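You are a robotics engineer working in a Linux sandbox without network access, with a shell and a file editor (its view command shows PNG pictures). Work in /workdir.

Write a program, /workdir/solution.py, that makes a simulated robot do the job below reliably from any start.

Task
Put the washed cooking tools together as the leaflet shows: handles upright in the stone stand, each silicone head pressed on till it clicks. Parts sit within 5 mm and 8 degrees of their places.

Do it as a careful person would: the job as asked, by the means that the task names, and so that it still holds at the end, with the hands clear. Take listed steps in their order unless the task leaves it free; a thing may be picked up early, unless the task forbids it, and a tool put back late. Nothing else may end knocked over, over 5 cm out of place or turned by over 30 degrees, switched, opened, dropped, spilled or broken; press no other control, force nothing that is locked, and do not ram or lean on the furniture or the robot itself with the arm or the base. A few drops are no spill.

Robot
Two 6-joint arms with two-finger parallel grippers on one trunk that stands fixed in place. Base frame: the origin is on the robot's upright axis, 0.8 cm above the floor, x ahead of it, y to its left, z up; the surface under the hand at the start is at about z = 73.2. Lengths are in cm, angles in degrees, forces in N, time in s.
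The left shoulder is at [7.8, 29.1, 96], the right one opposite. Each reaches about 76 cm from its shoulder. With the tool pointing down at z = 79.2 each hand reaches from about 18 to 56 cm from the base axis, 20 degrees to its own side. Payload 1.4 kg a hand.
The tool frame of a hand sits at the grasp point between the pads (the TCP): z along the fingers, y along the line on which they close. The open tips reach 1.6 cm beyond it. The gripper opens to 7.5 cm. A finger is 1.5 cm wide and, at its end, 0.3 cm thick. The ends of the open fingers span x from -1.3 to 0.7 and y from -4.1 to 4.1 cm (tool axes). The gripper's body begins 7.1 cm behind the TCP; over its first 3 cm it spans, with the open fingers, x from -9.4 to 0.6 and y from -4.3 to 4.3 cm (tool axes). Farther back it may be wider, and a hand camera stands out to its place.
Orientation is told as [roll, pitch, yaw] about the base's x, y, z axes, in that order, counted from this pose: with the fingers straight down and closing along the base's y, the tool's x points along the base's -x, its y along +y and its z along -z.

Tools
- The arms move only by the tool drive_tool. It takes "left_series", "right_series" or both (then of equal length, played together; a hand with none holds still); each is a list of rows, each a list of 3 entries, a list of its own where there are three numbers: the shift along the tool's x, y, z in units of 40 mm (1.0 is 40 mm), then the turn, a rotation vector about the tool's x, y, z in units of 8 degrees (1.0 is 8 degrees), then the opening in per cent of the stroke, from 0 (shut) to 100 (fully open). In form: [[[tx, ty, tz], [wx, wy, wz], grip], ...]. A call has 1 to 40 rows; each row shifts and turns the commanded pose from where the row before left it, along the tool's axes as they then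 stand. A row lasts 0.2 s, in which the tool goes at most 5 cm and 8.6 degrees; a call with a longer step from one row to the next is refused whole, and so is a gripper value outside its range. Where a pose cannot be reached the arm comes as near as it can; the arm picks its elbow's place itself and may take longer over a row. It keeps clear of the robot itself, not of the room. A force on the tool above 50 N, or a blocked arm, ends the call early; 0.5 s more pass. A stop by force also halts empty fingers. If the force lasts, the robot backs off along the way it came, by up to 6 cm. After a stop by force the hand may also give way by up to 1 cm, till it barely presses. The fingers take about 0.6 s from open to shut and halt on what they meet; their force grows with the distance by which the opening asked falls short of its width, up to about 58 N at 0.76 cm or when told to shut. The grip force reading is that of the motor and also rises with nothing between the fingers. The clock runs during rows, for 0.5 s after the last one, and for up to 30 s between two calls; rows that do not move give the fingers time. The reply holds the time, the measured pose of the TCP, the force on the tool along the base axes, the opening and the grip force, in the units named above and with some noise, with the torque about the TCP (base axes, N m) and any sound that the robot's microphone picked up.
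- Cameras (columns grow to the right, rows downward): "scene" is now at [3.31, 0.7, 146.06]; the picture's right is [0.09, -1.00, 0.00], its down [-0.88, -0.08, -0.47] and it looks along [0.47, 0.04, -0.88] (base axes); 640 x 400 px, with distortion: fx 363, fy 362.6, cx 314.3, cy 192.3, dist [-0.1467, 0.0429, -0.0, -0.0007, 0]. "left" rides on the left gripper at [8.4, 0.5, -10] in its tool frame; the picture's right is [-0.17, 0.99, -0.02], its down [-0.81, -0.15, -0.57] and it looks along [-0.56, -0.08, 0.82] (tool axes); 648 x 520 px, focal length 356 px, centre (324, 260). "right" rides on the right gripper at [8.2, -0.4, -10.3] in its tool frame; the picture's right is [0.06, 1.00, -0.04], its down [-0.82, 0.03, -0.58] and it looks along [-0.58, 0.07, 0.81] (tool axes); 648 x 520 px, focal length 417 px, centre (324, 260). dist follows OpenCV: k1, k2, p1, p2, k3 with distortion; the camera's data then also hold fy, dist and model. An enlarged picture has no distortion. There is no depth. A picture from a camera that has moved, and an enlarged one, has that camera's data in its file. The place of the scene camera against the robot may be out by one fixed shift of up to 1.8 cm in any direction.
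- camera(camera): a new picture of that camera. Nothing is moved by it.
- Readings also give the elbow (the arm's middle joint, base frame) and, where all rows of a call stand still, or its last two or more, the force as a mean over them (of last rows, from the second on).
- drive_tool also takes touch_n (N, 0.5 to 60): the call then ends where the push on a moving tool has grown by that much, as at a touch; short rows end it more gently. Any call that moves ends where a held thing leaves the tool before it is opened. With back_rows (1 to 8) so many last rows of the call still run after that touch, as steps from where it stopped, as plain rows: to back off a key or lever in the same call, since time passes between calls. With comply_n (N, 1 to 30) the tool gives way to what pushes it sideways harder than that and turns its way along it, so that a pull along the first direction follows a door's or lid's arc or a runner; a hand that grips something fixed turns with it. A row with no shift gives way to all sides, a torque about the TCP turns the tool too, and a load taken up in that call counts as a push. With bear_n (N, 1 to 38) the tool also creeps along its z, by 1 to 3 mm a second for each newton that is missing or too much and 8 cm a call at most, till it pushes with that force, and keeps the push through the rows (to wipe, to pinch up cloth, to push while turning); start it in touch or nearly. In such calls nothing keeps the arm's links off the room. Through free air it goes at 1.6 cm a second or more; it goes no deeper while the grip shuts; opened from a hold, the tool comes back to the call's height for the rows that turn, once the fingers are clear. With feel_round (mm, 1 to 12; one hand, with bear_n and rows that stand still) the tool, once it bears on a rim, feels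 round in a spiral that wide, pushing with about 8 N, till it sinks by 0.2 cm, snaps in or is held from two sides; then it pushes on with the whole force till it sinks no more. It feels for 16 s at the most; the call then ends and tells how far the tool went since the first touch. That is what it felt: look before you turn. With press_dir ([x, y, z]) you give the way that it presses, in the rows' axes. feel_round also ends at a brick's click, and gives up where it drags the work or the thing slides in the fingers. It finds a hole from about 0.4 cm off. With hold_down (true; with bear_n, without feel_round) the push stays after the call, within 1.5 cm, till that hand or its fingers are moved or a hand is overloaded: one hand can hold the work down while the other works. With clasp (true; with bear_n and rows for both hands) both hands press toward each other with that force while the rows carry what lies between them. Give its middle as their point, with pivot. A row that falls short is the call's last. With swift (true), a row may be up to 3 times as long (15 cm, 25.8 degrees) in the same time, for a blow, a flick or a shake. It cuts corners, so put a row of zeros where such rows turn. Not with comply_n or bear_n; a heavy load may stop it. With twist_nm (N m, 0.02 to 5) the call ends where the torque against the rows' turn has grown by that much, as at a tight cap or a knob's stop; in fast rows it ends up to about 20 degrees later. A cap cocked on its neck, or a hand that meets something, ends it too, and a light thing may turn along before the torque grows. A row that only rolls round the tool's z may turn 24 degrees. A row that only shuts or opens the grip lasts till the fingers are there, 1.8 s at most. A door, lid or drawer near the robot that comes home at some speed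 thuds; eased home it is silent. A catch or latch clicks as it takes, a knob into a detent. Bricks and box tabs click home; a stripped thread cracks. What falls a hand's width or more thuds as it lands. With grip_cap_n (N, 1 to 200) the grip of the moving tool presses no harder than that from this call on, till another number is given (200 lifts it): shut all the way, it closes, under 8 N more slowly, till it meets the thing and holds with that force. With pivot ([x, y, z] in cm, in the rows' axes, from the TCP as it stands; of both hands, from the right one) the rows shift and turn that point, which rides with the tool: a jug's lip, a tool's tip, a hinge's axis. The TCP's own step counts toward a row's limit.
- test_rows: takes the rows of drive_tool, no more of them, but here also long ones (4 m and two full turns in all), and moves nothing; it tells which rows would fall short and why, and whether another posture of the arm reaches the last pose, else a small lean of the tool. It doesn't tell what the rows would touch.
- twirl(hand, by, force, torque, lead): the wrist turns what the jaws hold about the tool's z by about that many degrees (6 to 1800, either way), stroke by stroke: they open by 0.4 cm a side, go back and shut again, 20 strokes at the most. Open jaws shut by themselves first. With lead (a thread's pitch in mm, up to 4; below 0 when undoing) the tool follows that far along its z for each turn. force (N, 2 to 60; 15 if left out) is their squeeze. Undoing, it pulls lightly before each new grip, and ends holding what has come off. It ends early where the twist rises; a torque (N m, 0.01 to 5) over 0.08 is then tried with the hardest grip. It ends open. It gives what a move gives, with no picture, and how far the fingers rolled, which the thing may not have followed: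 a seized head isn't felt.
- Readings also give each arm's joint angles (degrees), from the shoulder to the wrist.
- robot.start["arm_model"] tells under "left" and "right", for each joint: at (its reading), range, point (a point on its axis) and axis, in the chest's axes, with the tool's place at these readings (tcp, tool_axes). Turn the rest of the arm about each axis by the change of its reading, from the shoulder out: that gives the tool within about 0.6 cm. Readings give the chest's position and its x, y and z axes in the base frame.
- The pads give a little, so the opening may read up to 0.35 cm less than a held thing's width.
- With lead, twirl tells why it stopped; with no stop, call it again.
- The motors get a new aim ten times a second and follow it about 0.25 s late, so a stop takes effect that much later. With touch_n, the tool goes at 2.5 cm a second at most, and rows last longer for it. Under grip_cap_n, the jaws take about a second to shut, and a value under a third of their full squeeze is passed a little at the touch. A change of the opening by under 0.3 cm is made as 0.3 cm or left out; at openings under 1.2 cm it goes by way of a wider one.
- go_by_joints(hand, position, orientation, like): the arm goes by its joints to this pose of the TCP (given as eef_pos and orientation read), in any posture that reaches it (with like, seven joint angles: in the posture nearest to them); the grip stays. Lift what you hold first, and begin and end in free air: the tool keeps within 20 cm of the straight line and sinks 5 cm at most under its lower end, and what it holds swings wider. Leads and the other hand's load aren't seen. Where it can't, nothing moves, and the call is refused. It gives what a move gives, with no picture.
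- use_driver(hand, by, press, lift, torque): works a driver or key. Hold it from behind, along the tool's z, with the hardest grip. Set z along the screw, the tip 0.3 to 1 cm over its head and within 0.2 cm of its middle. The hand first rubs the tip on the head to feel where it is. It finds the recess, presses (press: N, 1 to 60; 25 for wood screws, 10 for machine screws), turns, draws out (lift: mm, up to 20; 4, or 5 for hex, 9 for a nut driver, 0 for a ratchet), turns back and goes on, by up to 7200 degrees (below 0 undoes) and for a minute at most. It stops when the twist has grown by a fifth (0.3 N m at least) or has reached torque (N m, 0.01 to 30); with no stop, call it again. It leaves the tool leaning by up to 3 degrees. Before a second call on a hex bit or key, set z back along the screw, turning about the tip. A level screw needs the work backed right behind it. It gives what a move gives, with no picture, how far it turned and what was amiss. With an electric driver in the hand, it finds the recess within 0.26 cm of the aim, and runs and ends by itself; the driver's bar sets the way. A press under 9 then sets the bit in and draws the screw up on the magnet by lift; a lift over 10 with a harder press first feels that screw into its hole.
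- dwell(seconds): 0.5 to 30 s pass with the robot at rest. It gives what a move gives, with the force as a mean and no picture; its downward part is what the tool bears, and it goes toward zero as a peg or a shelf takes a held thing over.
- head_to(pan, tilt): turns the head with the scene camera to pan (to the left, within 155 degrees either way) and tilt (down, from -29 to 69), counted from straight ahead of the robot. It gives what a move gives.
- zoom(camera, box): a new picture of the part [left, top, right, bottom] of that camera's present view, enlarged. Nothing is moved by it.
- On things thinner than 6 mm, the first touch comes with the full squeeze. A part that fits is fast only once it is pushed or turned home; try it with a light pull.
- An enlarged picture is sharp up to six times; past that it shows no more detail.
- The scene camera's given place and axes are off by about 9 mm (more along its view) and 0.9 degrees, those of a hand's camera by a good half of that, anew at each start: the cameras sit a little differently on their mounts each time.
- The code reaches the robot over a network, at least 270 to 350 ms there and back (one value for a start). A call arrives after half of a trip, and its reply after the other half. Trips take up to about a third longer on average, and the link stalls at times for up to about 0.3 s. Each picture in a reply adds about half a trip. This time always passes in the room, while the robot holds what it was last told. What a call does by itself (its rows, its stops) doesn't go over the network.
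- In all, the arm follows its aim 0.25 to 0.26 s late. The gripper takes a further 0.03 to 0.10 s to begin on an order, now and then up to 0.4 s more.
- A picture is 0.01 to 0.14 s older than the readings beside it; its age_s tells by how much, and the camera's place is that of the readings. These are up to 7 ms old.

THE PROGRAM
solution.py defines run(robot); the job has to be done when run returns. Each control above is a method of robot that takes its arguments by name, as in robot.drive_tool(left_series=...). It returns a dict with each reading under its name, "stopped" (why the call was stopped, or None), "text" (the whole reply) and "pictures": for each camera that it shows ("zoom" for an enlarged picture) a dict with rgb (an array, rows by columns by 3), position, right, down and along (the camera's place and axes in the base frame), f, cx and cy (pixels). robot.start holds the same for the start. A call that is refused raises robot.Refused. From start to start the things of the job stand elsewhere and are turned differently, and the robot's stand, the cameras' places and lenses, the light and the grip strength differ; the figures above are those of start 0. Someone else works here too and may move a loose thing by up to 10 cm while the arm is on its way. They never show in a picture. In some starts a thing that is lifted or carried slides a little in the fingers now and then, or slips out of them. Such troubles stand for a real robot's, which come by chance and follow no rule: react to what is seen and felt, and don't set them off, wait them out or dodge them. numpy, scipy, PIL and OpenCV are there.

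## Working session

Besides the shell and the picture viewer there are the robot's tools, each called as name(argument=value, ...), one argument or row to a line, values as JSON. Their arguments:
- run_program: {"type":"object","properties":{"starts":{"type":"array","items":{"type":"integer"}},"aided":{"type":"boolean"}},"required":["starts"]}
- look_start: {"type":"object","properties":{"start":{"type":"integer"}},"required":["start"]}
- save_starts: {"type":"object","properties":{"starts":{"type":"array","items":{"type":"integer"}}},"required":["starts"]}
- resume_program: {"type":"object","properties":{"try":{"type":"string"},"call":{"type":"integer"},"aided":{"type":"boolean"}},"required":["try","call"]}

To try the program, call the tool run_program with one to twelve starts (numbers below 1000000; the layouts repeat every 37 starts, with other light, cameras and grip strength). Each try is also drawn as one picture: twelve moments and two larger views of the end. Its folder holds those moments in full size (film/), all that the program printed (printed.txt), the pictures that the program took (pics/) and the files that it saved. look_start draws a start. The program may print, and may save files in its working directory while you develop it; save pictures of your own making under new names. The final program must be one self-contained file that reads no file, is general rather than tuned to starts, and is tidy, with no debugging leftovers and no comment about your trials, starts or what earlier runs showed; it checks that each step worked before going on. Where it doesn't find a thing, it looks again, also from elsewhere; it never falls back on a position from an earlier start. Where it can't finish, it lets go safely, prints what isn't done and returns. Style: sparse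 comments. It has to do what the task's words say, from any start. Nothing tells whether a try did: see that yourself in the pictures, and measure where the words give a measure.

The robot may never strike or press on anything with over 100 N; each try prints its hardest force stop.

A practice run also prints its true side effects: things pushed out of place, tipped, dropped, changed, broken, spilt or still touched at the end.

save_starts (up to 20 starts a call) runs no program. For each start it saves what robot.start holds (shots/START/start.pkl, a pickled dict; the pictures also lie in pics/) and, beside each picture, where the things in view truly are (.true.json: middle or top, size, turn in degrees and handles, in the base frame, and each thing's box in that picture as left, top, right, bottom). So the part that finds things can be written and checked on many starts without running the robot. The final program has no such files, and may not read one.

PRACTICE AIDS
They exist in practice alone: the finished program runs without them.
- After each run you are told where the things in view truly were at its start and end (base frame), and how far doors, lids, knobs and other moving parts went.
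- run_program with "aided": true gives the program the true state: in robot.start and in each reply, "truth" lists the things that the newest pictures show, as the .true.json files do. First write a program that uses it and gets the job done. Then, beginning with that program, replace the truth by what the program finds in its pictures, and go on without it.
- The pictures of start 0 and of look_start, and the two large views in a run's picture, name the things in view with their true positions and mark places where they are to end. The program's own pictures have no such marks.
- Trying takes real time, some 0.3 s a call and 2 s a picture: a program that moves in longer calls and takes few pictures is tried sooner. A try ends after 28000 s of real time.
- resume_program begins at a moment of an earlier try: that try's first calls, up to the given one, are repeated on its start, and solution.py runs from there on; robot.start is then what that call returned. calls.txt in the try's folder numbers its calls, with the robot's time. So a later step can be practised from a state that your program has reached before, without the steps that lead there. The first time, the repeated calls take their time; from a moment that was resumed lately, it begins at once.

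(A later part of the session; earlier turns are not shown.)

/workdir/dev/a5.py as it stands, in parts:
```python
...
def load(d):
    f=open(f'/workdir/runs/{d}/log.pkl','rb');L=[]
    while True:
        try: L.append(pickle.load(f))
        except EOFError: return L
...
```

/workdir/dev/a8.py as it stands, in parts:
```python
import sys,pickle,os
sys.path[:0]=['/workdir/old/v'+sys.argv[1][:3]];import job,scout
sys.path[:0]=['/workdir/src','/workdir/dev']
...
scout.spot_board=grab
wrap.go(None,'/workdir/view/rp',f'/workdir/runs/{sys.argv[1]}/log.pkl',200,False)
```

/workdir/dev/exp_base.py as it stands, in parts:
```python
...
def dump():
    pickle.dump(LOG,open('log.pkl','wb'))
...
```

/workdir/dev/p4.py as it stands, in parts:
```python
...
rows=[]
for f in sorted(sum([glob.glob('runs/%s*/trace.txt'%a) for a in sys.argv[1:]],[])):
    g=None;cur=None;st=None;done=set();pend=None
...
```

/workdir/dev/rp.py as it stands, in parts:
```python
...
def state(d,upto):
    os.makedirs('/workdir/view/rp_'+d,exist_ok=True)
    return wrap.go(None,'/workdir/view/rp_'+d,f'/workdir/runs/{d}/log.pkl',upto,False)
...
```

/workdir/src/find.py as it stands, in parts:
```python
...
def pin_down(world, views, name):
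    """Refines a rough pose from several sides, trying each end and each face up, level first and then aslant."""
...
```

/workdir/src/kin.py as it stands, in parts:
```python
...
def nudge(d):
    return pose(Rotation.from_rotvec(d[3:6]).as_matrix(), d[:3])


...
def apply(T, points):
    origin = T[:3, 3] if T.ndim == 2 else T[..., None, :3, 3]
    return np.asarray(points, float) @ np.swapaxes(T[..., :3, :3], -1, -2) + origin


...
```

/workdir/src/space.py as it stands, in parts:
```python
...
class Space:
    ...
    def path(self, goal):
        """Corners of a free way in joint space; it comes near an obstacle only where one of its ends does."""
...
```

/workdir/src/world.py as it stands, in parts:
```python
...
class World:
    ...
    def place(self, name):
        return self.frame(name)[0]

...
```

```bash
cd /workdir && cat > dev/c2.py <<'E'
import sys,pickle,copy
sys.path[:0]=['/workdir/src','/workdir/dev']
import find
from job import *
F=find.Fit
def f(w,v,n):
    fit=F(w,v,n);T=w.value[n];U=T@nudge(fit.gain[w.index[n]]@fit.d)
    print('   ',T[:3,3].round(1),T[:3,2].round(2),'roll %.1f'%T[2,0],'->',U[:3,3].round(1),U[:3,2].round(2),'roll %.2f'%U[2,0],'q %.2f S %.0f'%(fit.quality,fit.surprise),np.round(fit.qualities,2));return fit
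find.Fit=f
for w,views,name,T in pickle.load(open(f'view/pd_{sys.argv[1]}.pkl','rb')):
    print(name,w.place(name)[:3,3].round(1),w.place(name)[:3,2].round(2),'table %.1f'%w.table);find.pin_down(w,views,name)
E
OMP_NUM_THREADS=1 python dev/c2.py 027_start85
```

```text
handle 4 [47.2 -5.  75.7] [-0.69 -0.73  0.03] table 73.9
    [47.2 -5.  75.7] [-0.69 -0.73  0.  ] roll 0.0 -> [47.8 -5.  74.5] [-0.67 -0.74 -0.01] roll -0.14 q 0.80 S 35 [0.79 0.64 0.92 0.97 0.59]
    [47.2 -5.  75.7] [-0.69 -0.73  0.  ] roll 1.0 -> [47.7 -5.  74.9] [-0.69 -0.72  0.05] roll 1.00 q 0.70 S 28 [0.87 0.92 0.58 0.5  0.76]
    [47.2 -5.  75.7] [ 0.69  0.73 -0.  ] roll -0.0 -> [47.8 -4.9 74.6] [0.67 0.74 0.01] roll 0.00 q 0.78 S 11 [0.77 0.83 0.79 0.77 0.77]
    [47.2 -5.  75.7] [ 0.69  0.73 -0.  ] roll 1.0 -> [47.7 -4.8 75.2] [0.67 0.74 0.01] roll 0.99 q 0.63 S 37 [0.71 0.9  0.62 0.4  0.67]
    [47.8 -4.9 74.6] [0.67 0.74 0.01] roll 0.0 -> [47.8 -4.9 74.5] [0.67 0.74 0.01] roll 0.01 q 0.68 S 7 [0.79 0.85 0.6  0.76 0.52]
handle 4 [47.3 -4.9 75.6] [-0.68 -0.73  0.02] table 73.9
    [47.3 -4.9 75.6] [-0.68 -0.73  0.  ] roll 0.0 -> [47.8 -5.  74.6] [-0.67 -0.74 -0.03] roll -0.20 q 0.79 S 59 [0.73 0.67 0.97 0.54 0.96]
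    [47.3 -4.9 75.6] [-0.68 -0.73  0.  ] roll 1.0 -> [47.8 -5.  74.7] [-0.68 -0.74  0.  ] roll 1.00 q 0.77 S 42 [0.89 0.94 0.61 0.92 0.59]
    [47.3 -4.9 75.6] [ 0.68  0.73 -0.  ] roll -0.0 -> [47.8 -4.9 74.6] [0.67 0.74 0.02] roll -0.03 q 0.77 S 19 [0.78 0.84 0.79 0.77 0.71]
    [47.3 -4.9 75.6] [ 0.68  0.73 -0.  ] roll 1.0 -> [47.9 -5.  74.7] [0.68 0.74 0.  ] roll 1.00 q 0.63 S 31 [0.74 0.87 0.44 0.75 0.49]
    [47.8 -4.9 74.6] [0.67 0.74 0.02] roll -0.0 -> [47.9 -4.9 74.3] [0.66 0.75 0.05] roll -0.04 q 0.78 S 13 [0.77 0.83 0.79 0.84 0.72]
handle 4 [47.3 -4.9 75.7] [-0.69 -0.72  0.03] table 73.9
    [47.3 -4.9 75.7] [-0.69 -0.72  0.  ] roll 0.0 -> [47.8 -4.9 74.5] [-0.67 -0.74 -0.01] roll -0.02 q 0.94 S 13 [0.91 0.87 0.93 0.97 0.98]
    [47.3 -4.9 75.7] [-0.69 -0.72  0.  ] roll 1.0 -> [48.  -5.1 74.4] [-0.67 -0.75 -0.01] roll 1.00 q 0.71 S 26 [0.87 0.88 0.47 0.92 0.52]
    [47.3 -4.9 75.7] [ 0.69  0.72 -0.  ] roll -0.0 -> [47.7 -4.9 74.7] [0.67 0.74 0.02] roll 0.01 q 0.79 S 10 [0.79 0.85 0.76 0.83 0.74]
    [47.3 -4.9 75.7] [ 0.69  0.72 -0.  ] roll 1.0 -> [47.8 -4.9 74.9] [0.67 0.74 0.01] roll 1.00 q 0.67 S 20 [0.71 0.88 0.64 0.74 0.51]
    [47.8 -4.9 74.5] [-0.67 -0.74 -0.01] roll -0.0 -> [47.9 -4.9 74.4] [-0.67 -0.74 -0.01] roll -0.02 q 0.94 S 9 [0.92 0.89 0.95 0.98 0.94]
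```

```bash
cd /workdir && grep -c "FIND_PARTS" runs/02*/trace.txt runs/01[6-9]*/trace.txt | grep -v ":1$" | grep -v ":0$" | sed 's#runs/##; s#/trace.txt##' | tr '\n' ' '; echo; grep "FIND_PARTS.*handle" runs/02*/trace.txt runs/01[6-9]*/trace.txt | grep -v pink | sed 's#runs/##; s#/trace.txt##; s/  */ /g; s/FIND_PARTS//' | tr '\n' ';'; ls old; df -h /workdir | tail -1
```

```text
021_start15:8 021_start18:2 021_start40:10 022_start15:7 022_start19:13 022_start40:3 022_start41:5 022_start42:6 022_start43:7 022_start44:6 022_start45:7 023_start19:5 024_start47:2 025_start20:2 025_start25:2 025_start47:2 026_start58:3 026_start61:2 027_start85:4 016_start0:4 016_start1:3 016_start3:2 016_start4:3 017_start1:3 017_start3:2 017_start4:2 017_start6:2 018_start10:4 
021_start15: 155 326  ['handle 2'];021_start15: 172 392  ['handle 2'];021_start15: 189 461  ['handle 2'];021_start15: 206 526  ['handle 2'];021_start15: 223 592  ['handle 2'];021_start15: 313 798  ['handle 3'];021_start15: 403 964  ['handle 4'];021_start18: 301 619  ['handle 4'];022_start15: 72 153  ['handle 2'];022_start15: 114 223  ['handle 1'];022_start15: 181 327  ['handle 3'];022_start15: 276 538  ['handle 3', 'handle 4'];022_start15: 549 1001  ['handle 4'];022_start19: 78 156  ['handle 1'];022_start19: 120 221  ['handle 1'];022_start41: 77 163  ['handle 3'];022_start41: 195 338  ['handle 4'];022_start42: 292 446  ['handle 2'];022_start42: 332 513  ['handle 2'];022_start43: 102 192  ['handle 4'];022_start43: 375 604  ['handle 4'];022_start43: 436 703  ['handle 4'];022_start44: 77 151  ['handle 3'];022_start44: 344 554  ['handle 4'];022_start45: 234 386  ['handle 1'];022_start45: 301 484  ['handle 2'];022_start45: 414 649  ['handle 1'];026_start58: 92 217  ['handle 1'];026_start61: 196 343  ['handle 3'];027_start85: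 191 333  ['handle 4'];027_start85: 362 580  ['handle 4'];027_start85: 415 685  ['handle 4'];016_start3: 224 362  ['handle 4'];016_start4: 141 256  ['handle 3'];017_start3: 195 357  ['handle 4'];kin.py
sol019.py
sol026.py
src016
v017
v018
v021
v022
v023
v024
v025
v026
v027
view.py
/dev/vda        252G   25G   57G  31% /
```

```bash
cd /workdir && cat > dev/c1.py <<'E'
"""replay a run; pickle the inputs of each pin_down, and log the lying parts' heights at each accept"""
import sys,pickle,os,copy
own='/workdir/old/v'+sys.argv[1][:3];sys.path[:0]=[own]
import job,scout,find,wrap,numpy as np
from job import *
p0=scout.pin_down;cases=[]
def pd(world,views,name):
    w=copy.deepcopy(world);p0(world,views,name);cases.append((w,views,name,world.place(name) if name in world.holder else None))
scout.pin_down=pd
A=Fit.accept
def acc(fit):
    A(fit);w=fit.world;n=fit.name
    if n in PARTS and not w.holder[n]: T=w.place(n);print('G',sys.argv[1],n.replace(' ',''),'%.2f'%(apply(T,SHAPES[n].vertices*w.scale)[:,2].min()-w.table),'%.2f'%fit.quality,len(fit.sights))
Fit.accept=acc
d='/workdir/view/rp_'+sys.argv[1];os.makedirs(d,exist_ok=True)
wrap.go(None,d,f'/workdir/runs/{sys.argv[1]}/log.pkl',None,False)
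pickle.dump(cases,open(f'/workdir/view/pd_{sys.argv[1]}.pkl','wb'))
E
export OMP_NUM_THREADS=1; echo 021_start15 021_start18 022_start15 022_start19 022_start41 022_start42 022_start43 022_start44 022_start45 026_start58 026_start61 027_start85 025_start20 025_start25 | tr ' ' '\n' | xargs -P2 -I{} sh -c 'python dev/c1.py {} > view/g_{}.txt 2>&1'; ls -la view/pd_*; cat view/g_*.txt | grep "^G" | awk '$5>0.85' | sort -k4 -n | head -30
```

```text
Still running in the background as job /tmp/bash_jobs.1000/49537f572568 (pid 11161).
```

```bash
cd /workdir && ls -la view/pd_* | awk '{print $5,$9}'; tail -qn1 view/g_*.txt | cut -c1-100; ps aux | grep c1.py | head -3
```

```text
366395756 view/pd_021_start15.pkl
307162931 view/pd_021_start18.pkl
798448039 view/pd_022_start15.pkl
579772864 view/pd_022_start19.pkl
238369470 view/pd_022_start41.pkl
281044925 view/pd_022_start42.pkl
323720347 view/pd_022_start43.pkl
128026847 view/pd_027_start85.pkl
calls 847 pics 351 robot 1633.5 real 596 cpu 590
calls 812 pics 311 robot 1306.7 real 191 cpu 189
calls 1079 pics 425 robot 1834.6 real 215 cpu 214
calls 951 pics 415 robot 1669.9 real 640 cpu 633
calls 896 pics 336 robot 1354.3 real 117 cpu 116
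calls 981 pics 378 robot 1436.8 real 136 cpu 135
calls 1193 pics 466 robot 1815.9 real 228 cpu 227
agent    11166  0.0  0.0   3660  2420 ?        S    16:52   0:00 xargs -P2 -I{} sh -c python dev/c1.py {} > view/g_{}.txt 2>&1
agent    11356  0.0  0.1   5260  4188 ?        S    17:09   0:00 sh -c python dev/c1.py 022_start44 > view/g_022_start44.txt 2>&1
```

```bash
cd /workdir && cat view/g_*.txt | grep "^G" | grep -v 027_start85 | sort -k4 -n | head -40 | cut -c3- | tr '\n' ';'; echo; cat view/g_*.txt | grep "^G" | awk '{print int($4*5+100.5)/5-20}' | sort -n | uniq -c | tr -s ' ' | tr '\n' ';'; cat src/view.py
```

```text
022_start43 handle4 -3.65 0.93 1;022_start43 handle4 -3.56 0.78 3;022_start43 handle4 -3.46 0.94 1;022_start43 handle4 -3.33 0.78 3;022_start43 handle4 -2.06 0.92 1;022_start43 handle4 -1.98 0.66 3;022_start43 handle4 -1.87 0.83 3;022_start43 handle4 -1.59 0.76 2;022_start43 handle4 -1.51 0.73 2;026_start61 handle3 -1.47 0.83 1;022_start43 handle4 -1.46 0.95 1;022_start43 handle4 -1.40 0.72 2;022_start43 handle4 -1.40 0.92 1;022_start15 handle4 -1.39 0.84 1;022_start15 handle4 -1.29 0.88 1;026_start61 handle3 -1.29 0.80 1;022_start15 handle4 -1.26 0.91 1;022_start15 handle4 -1.25 0.87 1;022_start43 handle4 -1.24 0.91 2;026_start61 handle3 -1.16 0.81 1;022_start15 handle4 -1.15 0.75 1;022_start43 handle4 -1.14 0.87 2;026_start61 handle3 -1.14 0.74 4;022_start43 handle4 -1.08 0.67 2;022_start43 handle4 -1.08 0.78 5;022_start43 handle4 -1.03 0.99 2;022_start43 handle4 -0.96 0.84 2;022_start43 handle4 -0.94 0.93 1;022_start43 handle4 -0.89 0.98 1;022_start15 handle4 -0.86 0.92 1;022_start43 handle4 -0.81 0.97 1;022_start43 handle4 -0.80 0.98 1;022_start43 handle4 -0.79 0.99 1;022_start43 handle4 -0.74 0.98 1;022_start43 handle4 -0.63 0.97 1;022_start43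 handle4 -0.61 0.82 2;022_start43 handle4 -0.59 0.80 2;022_start45 handle2 -0.55 0.94 1;022_start43 handle4 -0.51 0.85 5;022_start45 handle2 -0.48 0.92 5;
 1 -5.2; 1 -5; 1 -4.8; 1 -4.2; 2 -3.6; 3 -3.4; 1 -3.2; 2 -2; 2 -1.8; 2 -1.6; 5 -1.4; 9 -1.2; 5 -1; 6 -0.8; 8 -0.6; 9 -0.4; 44 -0.2; 115 0; 69 0.2; 37 0.4; 26 0.6; 40 0.8; 90 1; 210 1.2; 167 1.4; 15 1.6; 21 1.8; 110 2; 196 2.2; 87 2.4; 8 2.6; 3 2.8; 1 4;from shapes import *

# ---- Pictures ----

# Hue span (degrees) and least strength of each colour, in log(R/G), log(G/B).
HUES = {"pink": (-50, 26, 0.22), "green": (110, 178, 0.14), "yellow": (54, 96, 0.22),
        "blue": (186, 245, 0.14), "handle": (15, 80, 0.1)}


def camera_pose(picture):
    u, _, v = np.linalg.svd(np.column_stack([picture["right"], picture["down"], picture["along"]]))
    return pose(u @ v, picture["position"])


def chroma(rgb):
    log = np.log(rgb + 6.0)
    return log[..., :2] - log[..., 1:]


def ramp(x, low, high):
    return np.clip((x - low) / (high - low), 0.0, 1.0)


def sample(image, points):
    return cv2.remap(image, np.asarray(points, np.float32), None, cv2.INTER_LINEAR, borderMode=cv2.BORDER_REPLICATE)


def likeness(rgb, cast, colour):
    """How well each pixel suits that colour, from 0 to 1."""
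    c, light = chroma(rgb) - np.float32(cast), rgb.mean(-1)
    strength = np.hypot(c[..., 0], c[..., 1])
    if colour is None:
        return np.ones_like(light)
    if colour == "grey":
        return ramp(strength, 0.45, 0.25) * ramp(light, 15, 45)
    low, high, least = HUES[colour]
    off = abs((np.degrees(np.arctan2(c[..., 1], c[..., 0])) - (low + high) / 2 + 180) % 360 - 180)
    like = ramp(off - (high - low) / 2, 10, 0) * ramp(strength * (1 + 1.5 * ramp(light, 150, 230)), least / 2, least)
    return np.maximum(like, ramp(light, 200, 230)) * ramp(light, 20, 55) if colour == "handle" else like


class View:
    """A picture free of distortion, with its camera's data and the arms' readings."""

    def __init__(self, picture, camera, world):
        self.camera, self.nominal, self.f = camera, camera_pose(picture), picture["f"]
        self.centre = np.array([picture["cx"], picture["cy"]]) - 0.5
        self.joints, self.opening, self.cast = dict(world.joints), dict(world.opening), world.cast[camera]
        rgb = np.ascontiguousarray(picture["rgb"][..., :3])
        if "dist" in picture:
            K = np.array([[self.f, 0, self.centre[0]], [0, self.f, self.centre[1]], [0, 0, 1]])
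            rgb = cv2.undistort(rgb, K, np.array(picture["dist"], float))
        self.rgb = cv2.GaussianBlur(rgb.astype(np.float32), (0, 0), 0.8)
        self.size = np.array(rgb.shape[1::-1])
        self.lab = cv2.cvtColor((self.rgb / 255.0) ** 0.8, cv2.COLOR_RGB2Lab) * np.float32([0.6, 1.0, 1.0])

    def project(self, points):
        return points[..., :2] / np.maximum(points[..., 2:], 0.5) * self.f + self.centre

    def rays(self, pixels):
        return np.insert((np.asarray(pixels) - self.centre) / self.f, 2, 1.0, axis=-1)

    def shows(self, pixels, border=4):
        return ((pixels > border) & (pixels < self.size - 1 - border)).all(-1)

    def edges(self, colour, pixels, normals, reach):
        """Offset along each normal to the likeliest edge, and how clear that edge is."""
        steps = np.arange(-2 * int(reach) - 8, 2 * int(reach) + 9) / 2
        lines = pixels[:, None] + steps[:, None] * normals[:, None]
        along = (normals[:, ::-1] * [1, -1])[:, None]
        profile, rgb = (sum(sample(image, lines + k * along) for k in (-2, 0, 2)) / 3 for image in (self.lab, self.rgb))
        slope, steps, like = norm(profile[:, 8:-4] - profile[:, 4:-8]), steps[6:-6], likeness(rgb, self.cast, colour)
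        score = slope / (slope + 6) * np.exp(-0.5 * (steps / reach) ** 2)
        score *= (0.15 + 0.85 * like[:, :-12]) * (1 - 0.35 * like[:, 12:])
        peak = (slope[:, 1:-1] >= slope[:, :-2]) & (slope[:, 1:-1] >= slope[:, 2:])
        i, j = np.arange(len(pixels)), (score[:, 1:-1] * peak).argmax(1) + 1
        a, b, c = slope[i, j - 1], slope[i, j], slope[i, j + 1]
        offset = steps[j] + 0.25 * np.clip((c - a) / np.maximum(2 * b - a - c, 1e-6), -1, 1)
        return offset, ramp(b, 1.5, 6.0) * peak[i, j - 1] * (0.3 + 0.7 * like[i, j])


class EdgeMaps:
    """Edge strength with a colour on the inside, for 16 outward directions, in a shrunk picture."""

    def __init__(self, view, colour, shrink):
        lab, rgb = (cv2.resize(image, None, fx=1 / shrink, fy=1 / shrink, interpolation=cv2.INTER_AREA)
                    for image in (view.lab, view.rgb))
        gx, gy = cv2.Scharr(lab, -1, 1, 0) / 16, cv2.Scharr(lab, -1, 0, 1) / 16
        xx, xy, yy = (np.einsum("ijk,ijk->ij", a, b) for a, b in ((gx, gx), (gx, gy), (gy, gy)))
        self.shrink, self.maps, like = shrink, [], likeness(rgb, view.cast, colour)
        for angle in np.arange(16, dtype=np.float32) * np.float32(np.pi / 8):
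            c, s = np.cos(angle), np.sin(angle)
            across = np.maximum(c * c * xx + 2 * c * s * xy + s * s * yy, 0)
            edge = np.maximum(np.sqrt(across) - 1.3 * np.sqrt(np.maximum(xx + yy - across, 0)) - 1, 0)
            inner = cv2.warpAffine(like, np.float32([[1, 0, 1.7 * c], [0, 1, 1.7 * s]]), xx.shape[::-1])
            edge = edge / (edge + 5) * (0.1 + 0.9 * inner)
            self.maps.append(0.3 * edge + 0.7 * cv2.dilate(edge, np.ones((3, 3))))

    def slide(self, pixels, normals, reach):
        """Scores of an outline for all shifts within reach, and those shifts."""
        r = int(np.ceil(reach / self.shrink))
        cells = np.round((pixels + 0.5) / self.shrink - 0.5).astype(int)
        ways = np.round(np.arctan2(normals[:, 1], normals[:, 0]) * 8 / np.pi).astype(int) % 16
        total = np.zeros((2 * r + 1, 2 * r + 1), np.float32)
        for (x, y), way in zip(cells.tolist(), ways.tolist()):
            x0, y0 = max(x - r, 0), max(y - r, 0)
            patch = self.maps[way][y0:max(y + r + 1, 0), x0:max(x + r + 1, 0)]
            total[y0 - y + r:y0 - y + r + patch.shape[0], x0 - x + r:x0 - x + r + patch.shape[1]] += patch
        steps = np.arange(-r, r + 1) * self.shrink
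        return total.ravel() / max(len(cells), 1), np.stack(np.meshgrid(steps, steps), -1).reshape(-1, 2)


def thin_out(normals, count):
    """Indices of some outline points; those that face a rare way are favoured."""
    if not len(normals):
        return np.zeros(0, int)
    run = np.cumsum((normals @ normals[::4].T > 0.85).sum(1).clip(1) ** -0.5)
    return np.unique(np.searchsorted(run, (np.arange(count) + 0.5) / count * run[-1]))
```

```bash
cd /workdir && wc -l src/*.py && cat src/world.py
```

```text
   169 src/find.py
   377 src/job.py
   163 src/kin.py
   165 src/rig.py
   222 src/route.py
   211 src/scout.py
   162 src/shapes.py
   168 src/space.py
   118 src/view.py
   282 src/world.py
  2037 total
from view import *

# ---- What is known: one Kalman filter over the robot's errors and the things' poses ----

SLACK = np.diag([0.1, 0.1, 0.1, 0.25, 0.25, 0.25]) ** 2
LINK_SHARES = np.vstack([np.linspace(np.eye(7)[a], np.eye(7)[b], n) for a, b, n in ((1, 2, 5), (3, 4, 7), (5, 6, 3))])
LINK_RADII = np.array([5, 4.5, 4.5, 4.5, 5.5, 5, 4.2, 3.8, 3.8, 3.8, 3.8, 4.4, 3.6, 3.6, 3.6])[:, None]


class World:
    def __init__(self, start):
        self.value, self.index, self.P = {}, {}, np.zeros((0, 0))
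        self.holder, self.joints, self.opening, self.gripped = {}, {}, {}, {}
        self.cast = {camera: np.zeros(2) for camera in ("scene", *SIDE)}
        self.assume("scale", np.ones(1), np.diag([0.05]) ** 2)
        self.assume("scene", np.eye(4), spread([1.2, 1.2, 1.8], 0.8))
        for hand in SIDE:
            mount = inv(read_pose(start, hand)) @ camera_pose(start["pictures"][hand])
            self.assume((hand, "eye"), mount, spread(0.4, 0.35))
            self.assume((hand, "offset"), np.zeros(6), np.diag([0.7, 0.7, 0.7, 2.3, 2.3, 2.8]) ** 2)
            self.assume((hand, "base"), np.zeros(3), np.eye(3))
            self.assume((hand, "sag"), np.array([0.035, 0.08]), np.diag([0.04, 0.25]) ** 2)
            self.assume((hand, "slack"), np.zeros(6), SLACK)
            self.joints[hand], self.opening[hand] = ik(hand, read_pose(start, hand)), start[hand + "_gripper_width"]

    def assume(self, key, value, covariance):
        if key not in self.index:
            self.index[key] = slice(len(self.P), len(self.P) + len(covariance))
            self.P = block_diag(self.P, covariance)
        at = self.index[key]
        self.value[key], self.P[at], self.P[:, at] = value, 0.0, 0.0
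        self.P[at, at] = covariance

    def put(self, name, T, cm, degrees, holder=None, pivot=np.eye(4)):
        """Takes a thing to be at a pose on its holder, give or take so much along and about the pivot's axes."""
        self.holder[name] = holder
        self.assume(name, T, spread(cm, degrees, pivot))

    def blur(self, key, covariance):
        self.P[self.index[key], self.index[key]] += covariance

    def read(self, reply):
        for hand in SIDE:
            q, at = ik(hand, read_pose(reply, hand)), self.index[hand, "slack"]
            kept = np.exp(-norm(q - self.joints[hand]) / 60)
            self.value[hand, "slack"] = self.value[hand, "slack"] * kept
            self.P[at] *= kept
            self.P[:, at] *= kept
            self.blur((hand, "slack"), SLACK * (1 - kept ** 2))
            self.joints[hand], self.opening[hand] = q, reply[hand + "_gripper_width"]

    @property
    def scale(self):
        return self.value["scale"][0]

    @property
    def table(self):
        return self.value["stand"][2, 3] - STAND_HEIGHT * self.scale

    def size(self, shape):
        return self.scale if shape.scaled else 1.0

    def shape(self, name, view):
        """What a hand or thing looks like in a view: silicone gives in the grip."""
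        if name in SIDE:
            return Fingers(view.opening[name])
        shape, hand = copy.copy(SHAPES[name]), self.holder[name]
        if name in HEADS and hand in SIDE:
            squash = np.clip(1 - (view.opening[hand] + 0.13) / (0.97 * self.gripped[hand]), 0, 1 / 3)
            shape.vertices = shape.vertices * (1 - squash * self.value[name][1, :3] ** 2)
        return shape

    def joint_error(self, hand, q, fresh=True):
        """True less read joint angles, and how they depend on the state."""
        terms = {"offset": np.eye(6), "slack": np.eye(6) * fresh,
                 "sag": weight_torques(hand, q)[:, None] * np.repeat(np.eye(2), 3, 0)}
        J = np.zeros((6, len(self.P)))
        for key, term in terms.items():
            J[:, self.index[hand, key]] = term
        return sum(term @ self.value[hand, key] for key, term in terms.items()), J

    def frame(self, name, view=None):
        """Pose of a hand or thing, and how it depends on the state."""
        if name in SIDE:
            q = (view or self).joints[name]
            error, J = self.joint_error(name, q, norm(q - self.joints[name]) < 2)
            J = jacobian(name, q + error, -self.value[name, "base"]) @ J
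            J[:3, self.index[name, "base"]] = np.eye(3)
            return shift(self.value[name, "base"]) @ fk(name, q + error), J
        if name is None:
            return np.eye(4), np.zeros((6, len(self.P)))
        return self.mounted(name, *self.frame(self.holder[name], view))

    def mounted(self, key, T, J):
        J[:, self.index[key]] = adjoint(T @ self.value[key])
        return T @ self.value[key], J

    def eye(self, view):
        if view.camera in SIDE:
            return self.mounted((view.camera, "eye"), *self.frame(view.camera, view))
        return self.mounted("scene", view.nominal, np.zeros((6, len(self.P))))

    def place(self, name):
        return self.frame(name)[0]

    def doubt(self, name, other, point):
        """The level direction in which a point is least sure between two things, as long as the deviation."""
        J = (adjoint(shift(-point)) @ (self.frame(name)[1] - self.frame(other)[1]))[:2]
        variances, directions = np.linalg.eigh(J @ self.P @ J.T)
        return np.append(directions[:, 1], 0) * np.sqrt(variances[1])

    def hand_to(self, name, holder):
        """From now on the thing moves with that hand or thing, or with none."""
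        (T, J), (base, base_J), at = self.frame(name), self.frame(holder), self.index[name]
        F = np.eye(len(self.P))
        F[at] = adjoint(inv(T)) @ (J - base_J)
        self.value[name], self.holder[name], self.P = inv(base) @ T, holder, F @ self.P @ F.T

    def forget(self, name):
        for rider in [thing for thing, holder in self.holder.items() if holder == name]:
            self.forget(rider)
        self.holder.pop(name, None)

    def lying(self):
        return [name for name, holder in self.holder.items() if holder not in SIDE]

    def held(self, hand):
        return next((name for name, holder in self.holder.items() if holder == hand), None)

    def correct(self, step):
        for key, at in self.index.items():
            if self.value[key].ndim == 1:
                self.value[key] = self.value[key] + step[at]
                continue
            self.value[key], A = self.value[key] @ nudge(step[at]), adjoint(inv(nudge(step[at])))
            self.P[at] = A @ self.P[at]
            self.P[:, at] = self.P[:, at] @ A.T

    def gripper(self, hand, opening=None):
        return gripper_spheres(self.opening[hand] if opening is None else opening, self.value[hand, "eye"][:3, 3])

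    def reach(self, hand, T):
        """Joint readings at which the tool truly has these poses, but for sag and slack."""
        return ik(hand, shift(-self.value[hand, "base"]) @ T) - self.value[hand, "offset"]

    def spheres(self, hand, q, on_tool):
        points, _, T = links(hand, q + self.value[hand, "offset"])
        centres = LINK_SHARES @ points
        arm = np.concatenate([centres, np.broadcast_to(LINK_RADII, centres.shape[:-1] + (1,))], -1)
        return np.concatenate([arm, carry(T, on_tool)], -2) + np.append(self.value[hand, "base"], 0)

    def boxes(self, names):
        """Poses and half sizes of these things' boxes."""
        poses, halves = [np.zeros((0, 4, 4))], [np.zeros((0, 3))]
        for name in names:
            boxes = SHAPES[name].boxes * self.size(SHAPES[name])
            poses.append(self.place(name) @ shift(boxes[:, 0]))
            halves.append(boxes[:, 1])
        return np.concatenate(poses), np.concatenate(halves)


def hidden(lens, points, spheres, boxes):
    """Which points a sphere or box hides from the lens."""
    rays, centres = points - lens, spheres[:, :3] - lens
    along, lengths = rays @ centres.T, dot(rays, rays)[:, None]
    t = np.clip(along / lengths, 0, 1)
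    behind = (dot(centres, centres) - 2 * t * along + t * t * lengths < (spheres[:, 3] + 0.25) ** 2).any(1)
    back, halves = inv(boxes[0]), boxes[1][:, None] + 0.08
    origin = apply(back, lens[None])
    way = apply(back, points) - origin + 1e-9
    near, far = (-np.sign(way) * halves - origin) / way, (np.sign(way) * halves - origin) / way
    return behind | (near.max(2).clip(0) < far.min(2).clip(None, 1)).any(0)


class Sight:
    """A thing's outline in one view, as it depends on seven corrections: shift, turn and size."""

    def __init__(self, world, view, name):
        self.view, self.shape = view, world.shape(name, view)
        (self.lens, lens_J), (T, J) = world.eye(view), world.frame(name, view)
        self.M, self.size = inv(self.lens) @ T, world.size(self.shape)
        self.B = np.vstack([adjoint(inv(T)) @ (J - lens_J), np.eye(1, len(world.P)) * self.shape.scaled])
        self.noise = block_diag(spread(0.02, 0.15), (0.01 if isinstance(self.shape, Part) else 0.003) ** 2)
        if view.camera in SIDE and norm(view.joints[view.camera] - world.joints[view.camera]) >= 2:
            A = adjoint(inv(T)) @ jacobian(view.camera, view.joints[view.camera])
            self.noise[:6, :6] += A @ SLACK @ A.T
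        self.spheres = np.vstack([world.spheres(hand, view.joints[hand], world.gripper(hand, view.opening[hand])[
            2 * len(FINGER_SPHERES) * (hand == name):-5 if hand == view.camera else None]) for hand in SIDE])
        self.boxes = world.boxes(thing for thing in world.holder if thing not in (name, "board", "leaflet"))
        self.trace(np.zeros(7))

    def trace(self, d):
        M, size = self.M @ nudge(d), self.size + d[6]
        points, normals = self.shape.contour(self.view, M @ np.diag([size, size, size, 1]))
        few = thin_out(normals, min(170, len(normals) // 2))
        keep = few[~hidden(self.lens[:3, 3], apply(self.lens @ M, points[few] * size), self.spheres, self.boxes)]
        self.points, self.normals, self.at, self.whole = points[keep], normals[keep], d.copy(), len(few)
        arms = self.points @ M[:3, :3].T
        seen = arms * size + M[:3, 3]
        moves = np.concatenate([np.broadcast_to(self.M[:3, :3].T, (len(keep), 3, 3)),
                                np.cross(M[:3, :3].T, arms[:, None] * size), arms[:, None]], 1)
        self.pixels, self.zoom = self.view.project(seen), self.view.f / seen[:, 2]
        self.D = (moves[..., :2] - moves[..., 2:] * (seen[:, :2] / seen[:, 2:])[:, None]) * self.zoom[:, None, None]
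        self.A = dot(self.D, self.normals[:, None])

    def sweep(self, C):
        """Coarse search over the outline's shift and its likeliest change of form; gives offsets and their grain."""
        mean = self.D.mean(0)
        root = np.linalg.cholesky(C)
        form = np.einsum("nkc,kj->ncj", self.D - mean, root).reshape(-1, 7)
        _, sizes, modes = np.linalg.svd(form / np.sqrt(len(self.D)), full_matrices=False)
        mode = root @ modes[0]
        rest = mean.T @ (C - np.outer(mode, mode)) @ mean + np.eye(2)
        reach = min(3.5 * np.sqrt(np.linalg.eigvalsh(rest)[1]), 250)
        shrink = int(np.clip(max(reach / 30, min(sizes[1], self.zoom.mean() / 4)), 2, 8))
        maps, few, best = EdgeMaps(self.view, self.shape.colour, shrink), slice(None, None, len(self.D) // 70 + 1), []
        count = int(min(3 * sizes[0] / shrink, 8))
        for amount in np.arange(-count, count + 1) * 3 / max(count, 1):
            moved = np.einsum("nkc,k->nc", self.D, mode * amount)
            scores, shifts = maps.slide((self.pixels + moved)[few], self.normals[few], reach)
            scores = scores - 0.006 * (amount ** 2 + dot(shifts @ inv(rest), shifts))
            best.append((scores.max(), dot(moved + shifts[scores.argmax()], self.normals)))
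        return max(best, key=lambda found: found[0])[1], shrink


class Fit:
    """The pose of one thing that best suits its outlines in some views."""

    def __init__(self, world, views, name, rounds=5):
        self.world, self.quality, self.qualities, self.surprise = world, 0.0, [], 0.0
        sights = [Sight(world, view, name) for view in views]
        self.sights = [s for s in sights if len(s.points) >= 20]
        self.count = sum(len(s.points) for s in self.sights)
        self.share = self.count / (1 + sum(s.whole for s in sights))
        if not self.sights:
            return
        self.B = np.vstack([s.B for s in self.sights])
        self.S = self.B @ world.P @ self.B.T + block_diag(*[s.noise for s in self.sights])
        self.slots = [slice(7 * i, 7 * i + 7) for i in range(len(self.sights))]
        self.d, self.C = np.zeros(len(self.S)), self.S
        grains = [self.locate(s, at) for s, at in zip(self.sights, self.slots)]
        for n in range(rounds):
            self.refine([3 * grain * 0.6 ** n for grain in grains])
        self.surprise, self.gain = self.d @ inv(self.S) @ self.d, world.P @ self.B.T @ inv(self.S)
        self.quality = np.average(self.qualities, weights=[len(s.points) + 1 for s in self.sights])

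    def locate(self, s, at):
        if self.d[at].any():
            s.trace(self.d[at])
        if len(s.points) < 10 or dot(s.A @ self.C[at, at], s.A).max() < 6:
            return 2
        offsets, grain = s.sweep(self.C[at, at])
        H, g, weight = np.zeros_like(self.S), np.zeros(len(self.S)), 10 / len(offsets) / grain ** 2
        H[at, at], g[at] = weight * s.A.T @ s.A, weight * s.A.T @ offsets
        self.C = inv(inv(self.C) + H)
        self.d = self.d + self.C @ g
        return grain

    def refine(self, reaches):
        found, self.qualities = [], [0.0] * len(self.sights)
        for n, (s, at, reach) in enumerate(zip(self.sights, self.slots, reaches)):
            s.trace(self.d[at])
            if len(s.points) >= 10:
                sigma = np.hypot(0.5, 0.025 * s.zoom)
                offsets, clear = s.view.edges(s.shape.colour, s.pixels, s.normals, max(reach, 3.5 * sigma.mean(), 3))
                found.append((n, s, at, offsets + s.A @ s.at, clear, sigma, np.maximum(sigma, reach / 5)))
        for _ in range(3):
            H, g = inv(self.S), np.zeros(len(self.S))
            for n, s, at, target, clear, sigma, width in found:
                miss = target - s.A @ self.d[at]
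                weights = clear / (1 + (miss / width / 3) ** 2) ** 2 / width ** 2 * min(1, 40 / len(miss))
                H[at, at] += s.A.T @ (s.A * weights[:, None])
                g[at] += s.A.T @ (weights * target)
                s.agreement = ramp(clear, 0.1, 0.5) * ramp(abs(miss) / sigma, 3.5, 2)
                self.qualities[n] = s.agreement.mean()
            self.C = inv(H)
            self.d = self.C @ g

    def accept(self):
        P = self.world.P - self.gain @ (self.S - self.C) @ self.gain.T
        self.world.P = (P + P.T) / 2
        self.world.correct(self.gain @ self.d)
```

```bash
cd /workdir && cat src/find.py
```

```text
from rig import *

# ---- Finding things ----

FLAT = turn(AHEAD, 90)
# Places on the leaflet's face, in mm from its top left corner.
STEP_ICONS = [(295, 35), (397, 35), (93, 161), (195, 161)]
FINISHED_ROW = [(230, 186), (250, 189), (270, 192), (290, 198)]


def on_level(world, view, pixels, height):
    lens = world.eye(view)[0]
    rays = view.rays(pixels) @ lens[:3, :3].T
    return lens[:3, 3] + rays * (height - lens[2, 3]) / np.minimum(rays[..., 2:], -0.01)


def fair_fit(world, views, name):
    """The fit to all views, or to all but one in which the thing does not stand out."""
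    fit = Fit(world, views, name)
    if len(fit.sights) < 3 or min(fit.qualities) > 0.5:
        return fit
    fewer = Fit(world, [view for view in views if view is not fit.sights[np.argmin(fit.qualities)].view], name)
    fewer.quality -= 0.1
    return fewer if min(fewer.qualities) > 0.75 else fit


def measure(world, views, name, least=0.65, share=0.0):
    fit = fair_fit(world, views, name)
    good = fit.quality >= least and fit.share >= share
    if good:
        fit.accept()
    return good


def crowded(world, name, T):
    """Whether a part at this pose would lie inside another thing."""
    others = world.boxes(other for other in world.holder if other not in (name, "board"))
    return name in PARTS and (box_gaps(carry(T, SHAPES[name].spheres[::3] * world.scale), others) < -0.2).mean() > 0.3


def best_fit(world, views, name, guesses, cm, degrees, least, holder=None):
    """Tries each guess and puts the thing where it fits best, if that is good enough."""
    trial, tried = copy.deepcopy(world), []
    for guess in guesses:
        trial.put(name, guess, cm, degrees, holder)
        fit = Fit(trial, views, name)
        score = fit.quality * ramp(fit.count, -100, 60) - 0.002 * fit.surprise
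        if score >= least:
            tried.append((score, guess @ nudge(fit.gain[trial.index[name]] @ fit.d)))
    tried = [(score, T) for score, T in tried if holder or not crowded(world, name, T)]
    if tried:
        world.put(name, max(tried, key=lambda entry: entry[0])[1], cm, degrees, holder)
    return bool(tried)


def stand_guesses(world, view):
    """Poses at which four dark spots lie evenly in a row on grey."""
    plain = cv2.morphologyEx(view.rgb, cv2.MORPH_CLOSE, np.ones((int(view.f / 22) | 1,) * 2))
    dark = (view.rgb.mean(2) < 0.6 * plain.mean(2)) & (likeness(plain, chroma(plain) / 2, "grey") > 0.5)
    _, _, stats, centres = cv2.connectedComponentsWithStats(np.uint8(dark))
    spots = on_level(world, view, centres[1:][stats[1:, 4] > (view.f / 140) ** 2], TABLE_GUESS + STAND_HEIGHT)
    rows = []
    for a, b in itertools.combinations(spots, 2):
        if 0.82 < norm(a - b) / (3 * PITCH) < 1.18:
            miss = max(norm(spots - a - (b - a) * share).min() for share in (1 / 3, 2 / 3))
            rows.append((miss, pose(turn(UP, np.degrees(np.arctan2(*(b - a)[1::-1])) % 180 - 180), (a + b) / 2)))
    return [T for miss, T in sorted(rows, key=lambda row: row[0])[:8] if miss < 0.8]


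def balance_white(world, view):
    top = np.array([[x, y, 0] for x in np.linspace(-13, 13, 14) for y in (-2.4, 2.4)]) * world.scale
    pixels = view.project(apply(inv(world.eye(view)[0]) @ world.place("stand"), top))
    world.cast[view.camera][:] = np.median(chroma(sample(view.rgb, pixels[None])[0]), 0) - [0.02, 0.05]


def scan(world, views, name, turns, places, reach):
    """Slides a thing's outline, turned in each way, about each place; gives poses, the best first."""
    shape, found = SHAPES[name], []
    size = np.diag([world.size(shape)] * 3 + [1])
    backs = [inv(world.eye(view)[0]) for view in views]
    seen = np.array([apply(back, places) for back in backs])
    room = np.array([(view.size / 2 - abs(view.project(p) - view.size / 2)).min(1) / view.f * p[:, 2].clip(0)
                     for view, p in zip(views, seen)])
    for n, view in enumerate(views):
        mine = np.flatnonzero((room.argmax(0) == n) & (room[n] > 0))
        if not len(mine):
            continue
        maps = EdgeMaps(view, shape.colour, max(1, round(view.f / np.median(seen[n, mine, 2]) * shape.grain)))
        for i, R in itertools.product(mine, turns):
            M = backs[n] @ pose(R, places[i]) @ size
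            points, normals = shape.contour(view, M)
            few = thin_out(normals, 48)
            if len(few) > 30:
                scores, shifts = maps.slide(view.project(apply(M, points[few])), normals[few], reach * view.f / M[2, 3])
                square = scores.reshape(-1, round(len(scores) ** 0.5))
                peaks = np.flatnonzero((square >= cv2.dilate(square, np.ones((9, 9)))) & (square > 0.15))
                peaks = peaks[np.argsort(-scores[peaks])[:4]]
                spots = on_level(world, view, view.project(seen[n, i]) + shifts[peaks], places[i][2])
                found += [(score, pose(R, spot)) for score, spot in zip(scores[peaks], spots)]
    return sorted(found, key=lambda entry: -entry[0])


def grid(xs, ys, height):
    return np.array([[x, y, height] for x in xs for y in ys], float)


def distinct(found, count):
    kept = []
    for _, T in found[:400]:
        if len(kept) < count and all(cm > 1.5 or degrees > 25 for cm, degrees in (apart(T, other) for other in kept)):
            kept.append(T)
    return kept


def spot_leaflet(world, view):
    places = grid((62, 74, 86), range(-30, 31, 15), world.table + SHEET[0, 2])
    found = scan(world, [view], "leaflet", turn(UP, np.arange(-130, -49, 4)), places, 9)
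    return best_fit(world, [view], "leaflet", distinct(found, 8), [1.5, 1.5, 0.1], [0.5, 0.1, 4], 0.45)


def read_leaflet(world, view):
    """The heads in the order of the steps 3 to 6, and in their order along the finished stand."""
    corners = view.project(apply(inv(world.eye(view)[0]) @ world.place("leaflet"), SHEET))
    flatten = cv2.getPerspectiveTransform(np.float32(corners), np.float32((SQUARE[:, :2] + 1) * [210, 141]))
    sheet = cv2.warpPerspective(view.rgb, flatten, (420, 282))
    cast = np.median(chroma(sheet).reshape(-1, 2), 0)
    strength, orders = norm(chroma(sheet) - cast).clip(0, 0.6), list(itertools.permutations(HEADS))
    likes = {name: cv2.blur(likeness(sheet, cast, name) * strength, (13, 25)) for name in HEADS}
    return [max(orders, key=lambda order: sum(likes[name][y, x] for name, (x, y) in zip(order, spots)))
            for spots in (STEP_ICONS, FINISHED_ROW)]


def spot_board(world, views, near):
    places = grid(near[0] + [-6, 6], near[1] + [-6, 6], world.table + BOARD_HEIGHT * world.scale)
    found = scan(world, views[:3], "board", turn(UP, np.arange(0, 90, 3)), places, 7)
    if best_fit(world, views, "board", distinct(found, 5), [0.7, 0.7, 0.1], [0.1, 0.1, 3], 0.5):
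        measure(world, views, "board", 0.5)


def spot_parts(world, views, names, xs, ys):
    """Rough poses of parts of one kind, from their outlines."""
    shape, yaws = SHAPES[names[0]], turn(UP, np.arange(0, 360, 15))
    if names[0] in HANDLES:
        found = scan(world, views, names[0], turn(UP, np.arange(0, 180, 3)) @ FLAT, grid(xs, ys, world.table + 2), 7)
    else:
        lying = np.concatenate([yaws @ FLAT, yaws @ FLAT @ turn(UP, 90)])
        found = scan(world, views, names[0], lying, grid(xs, ys, world.table + 1.6), 7)
        found += scan(world, views, names[0], yaws[:12], grid(xs, ys, world.table + 1 + shape.length / 2), 7)
    found.sort(key=lambda entry: -entry[0])
    for name in names:
        free = [(score, T) for score, T in found[:600] if not crowded(world, name, T)]
        guesses = [T @ pose(turn(LEFT, flip)) for T in distinct(free, 14) for flip in (0, 180)[:1 + (T[2, 2] < 0.5)]]
        best_fit(world, views, name, guesses, 0.5, [4, 4, 10], 0.45)


def pin_down(world, views, name):
    """Refines a rough pose from several sides, trying each end and each face up, level first and then aslant."""
    T = world.place(name)
    if T[2, 2] > 0.7:
        upright = pose(turn(UP, np.degrees(np.arctan2(T[1, 0], T[0, 0]))), T[:3, 3])
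        rounds, degrees = [upright @ pose(turn(UP, np.arange(0, 180, 30)))], [1.5, 1.5, 12]
    else:
        level = pose(turn(UP, np.degrees(np.arctan2(T[0, 2], -T[1, 2]))) @ FLAT, T[:3, 3])
        rolls, degrees = ((0, 90), [4, 3, 2]) if name in HANDLES else (range(0, 180, 30), [7, 6, 12])
        rounds = [[level @ pose(turn(AHEAD, slant) @ turn(LEFT, flip) @ turn(UP, roll), LEFT * abs(slant) / 12)
                   for slant in slants for flip in (0, 180) for roll in rolls] for slants in ((0,), (-40, -17, 17, 40))]
    if not any(best_fit(world, views, name, guesses, 0.8, degrees, 0.4) and measure(world, views, name, 0.65, 0.45)
               for guesses in rounds):
        world.forget(name)
```

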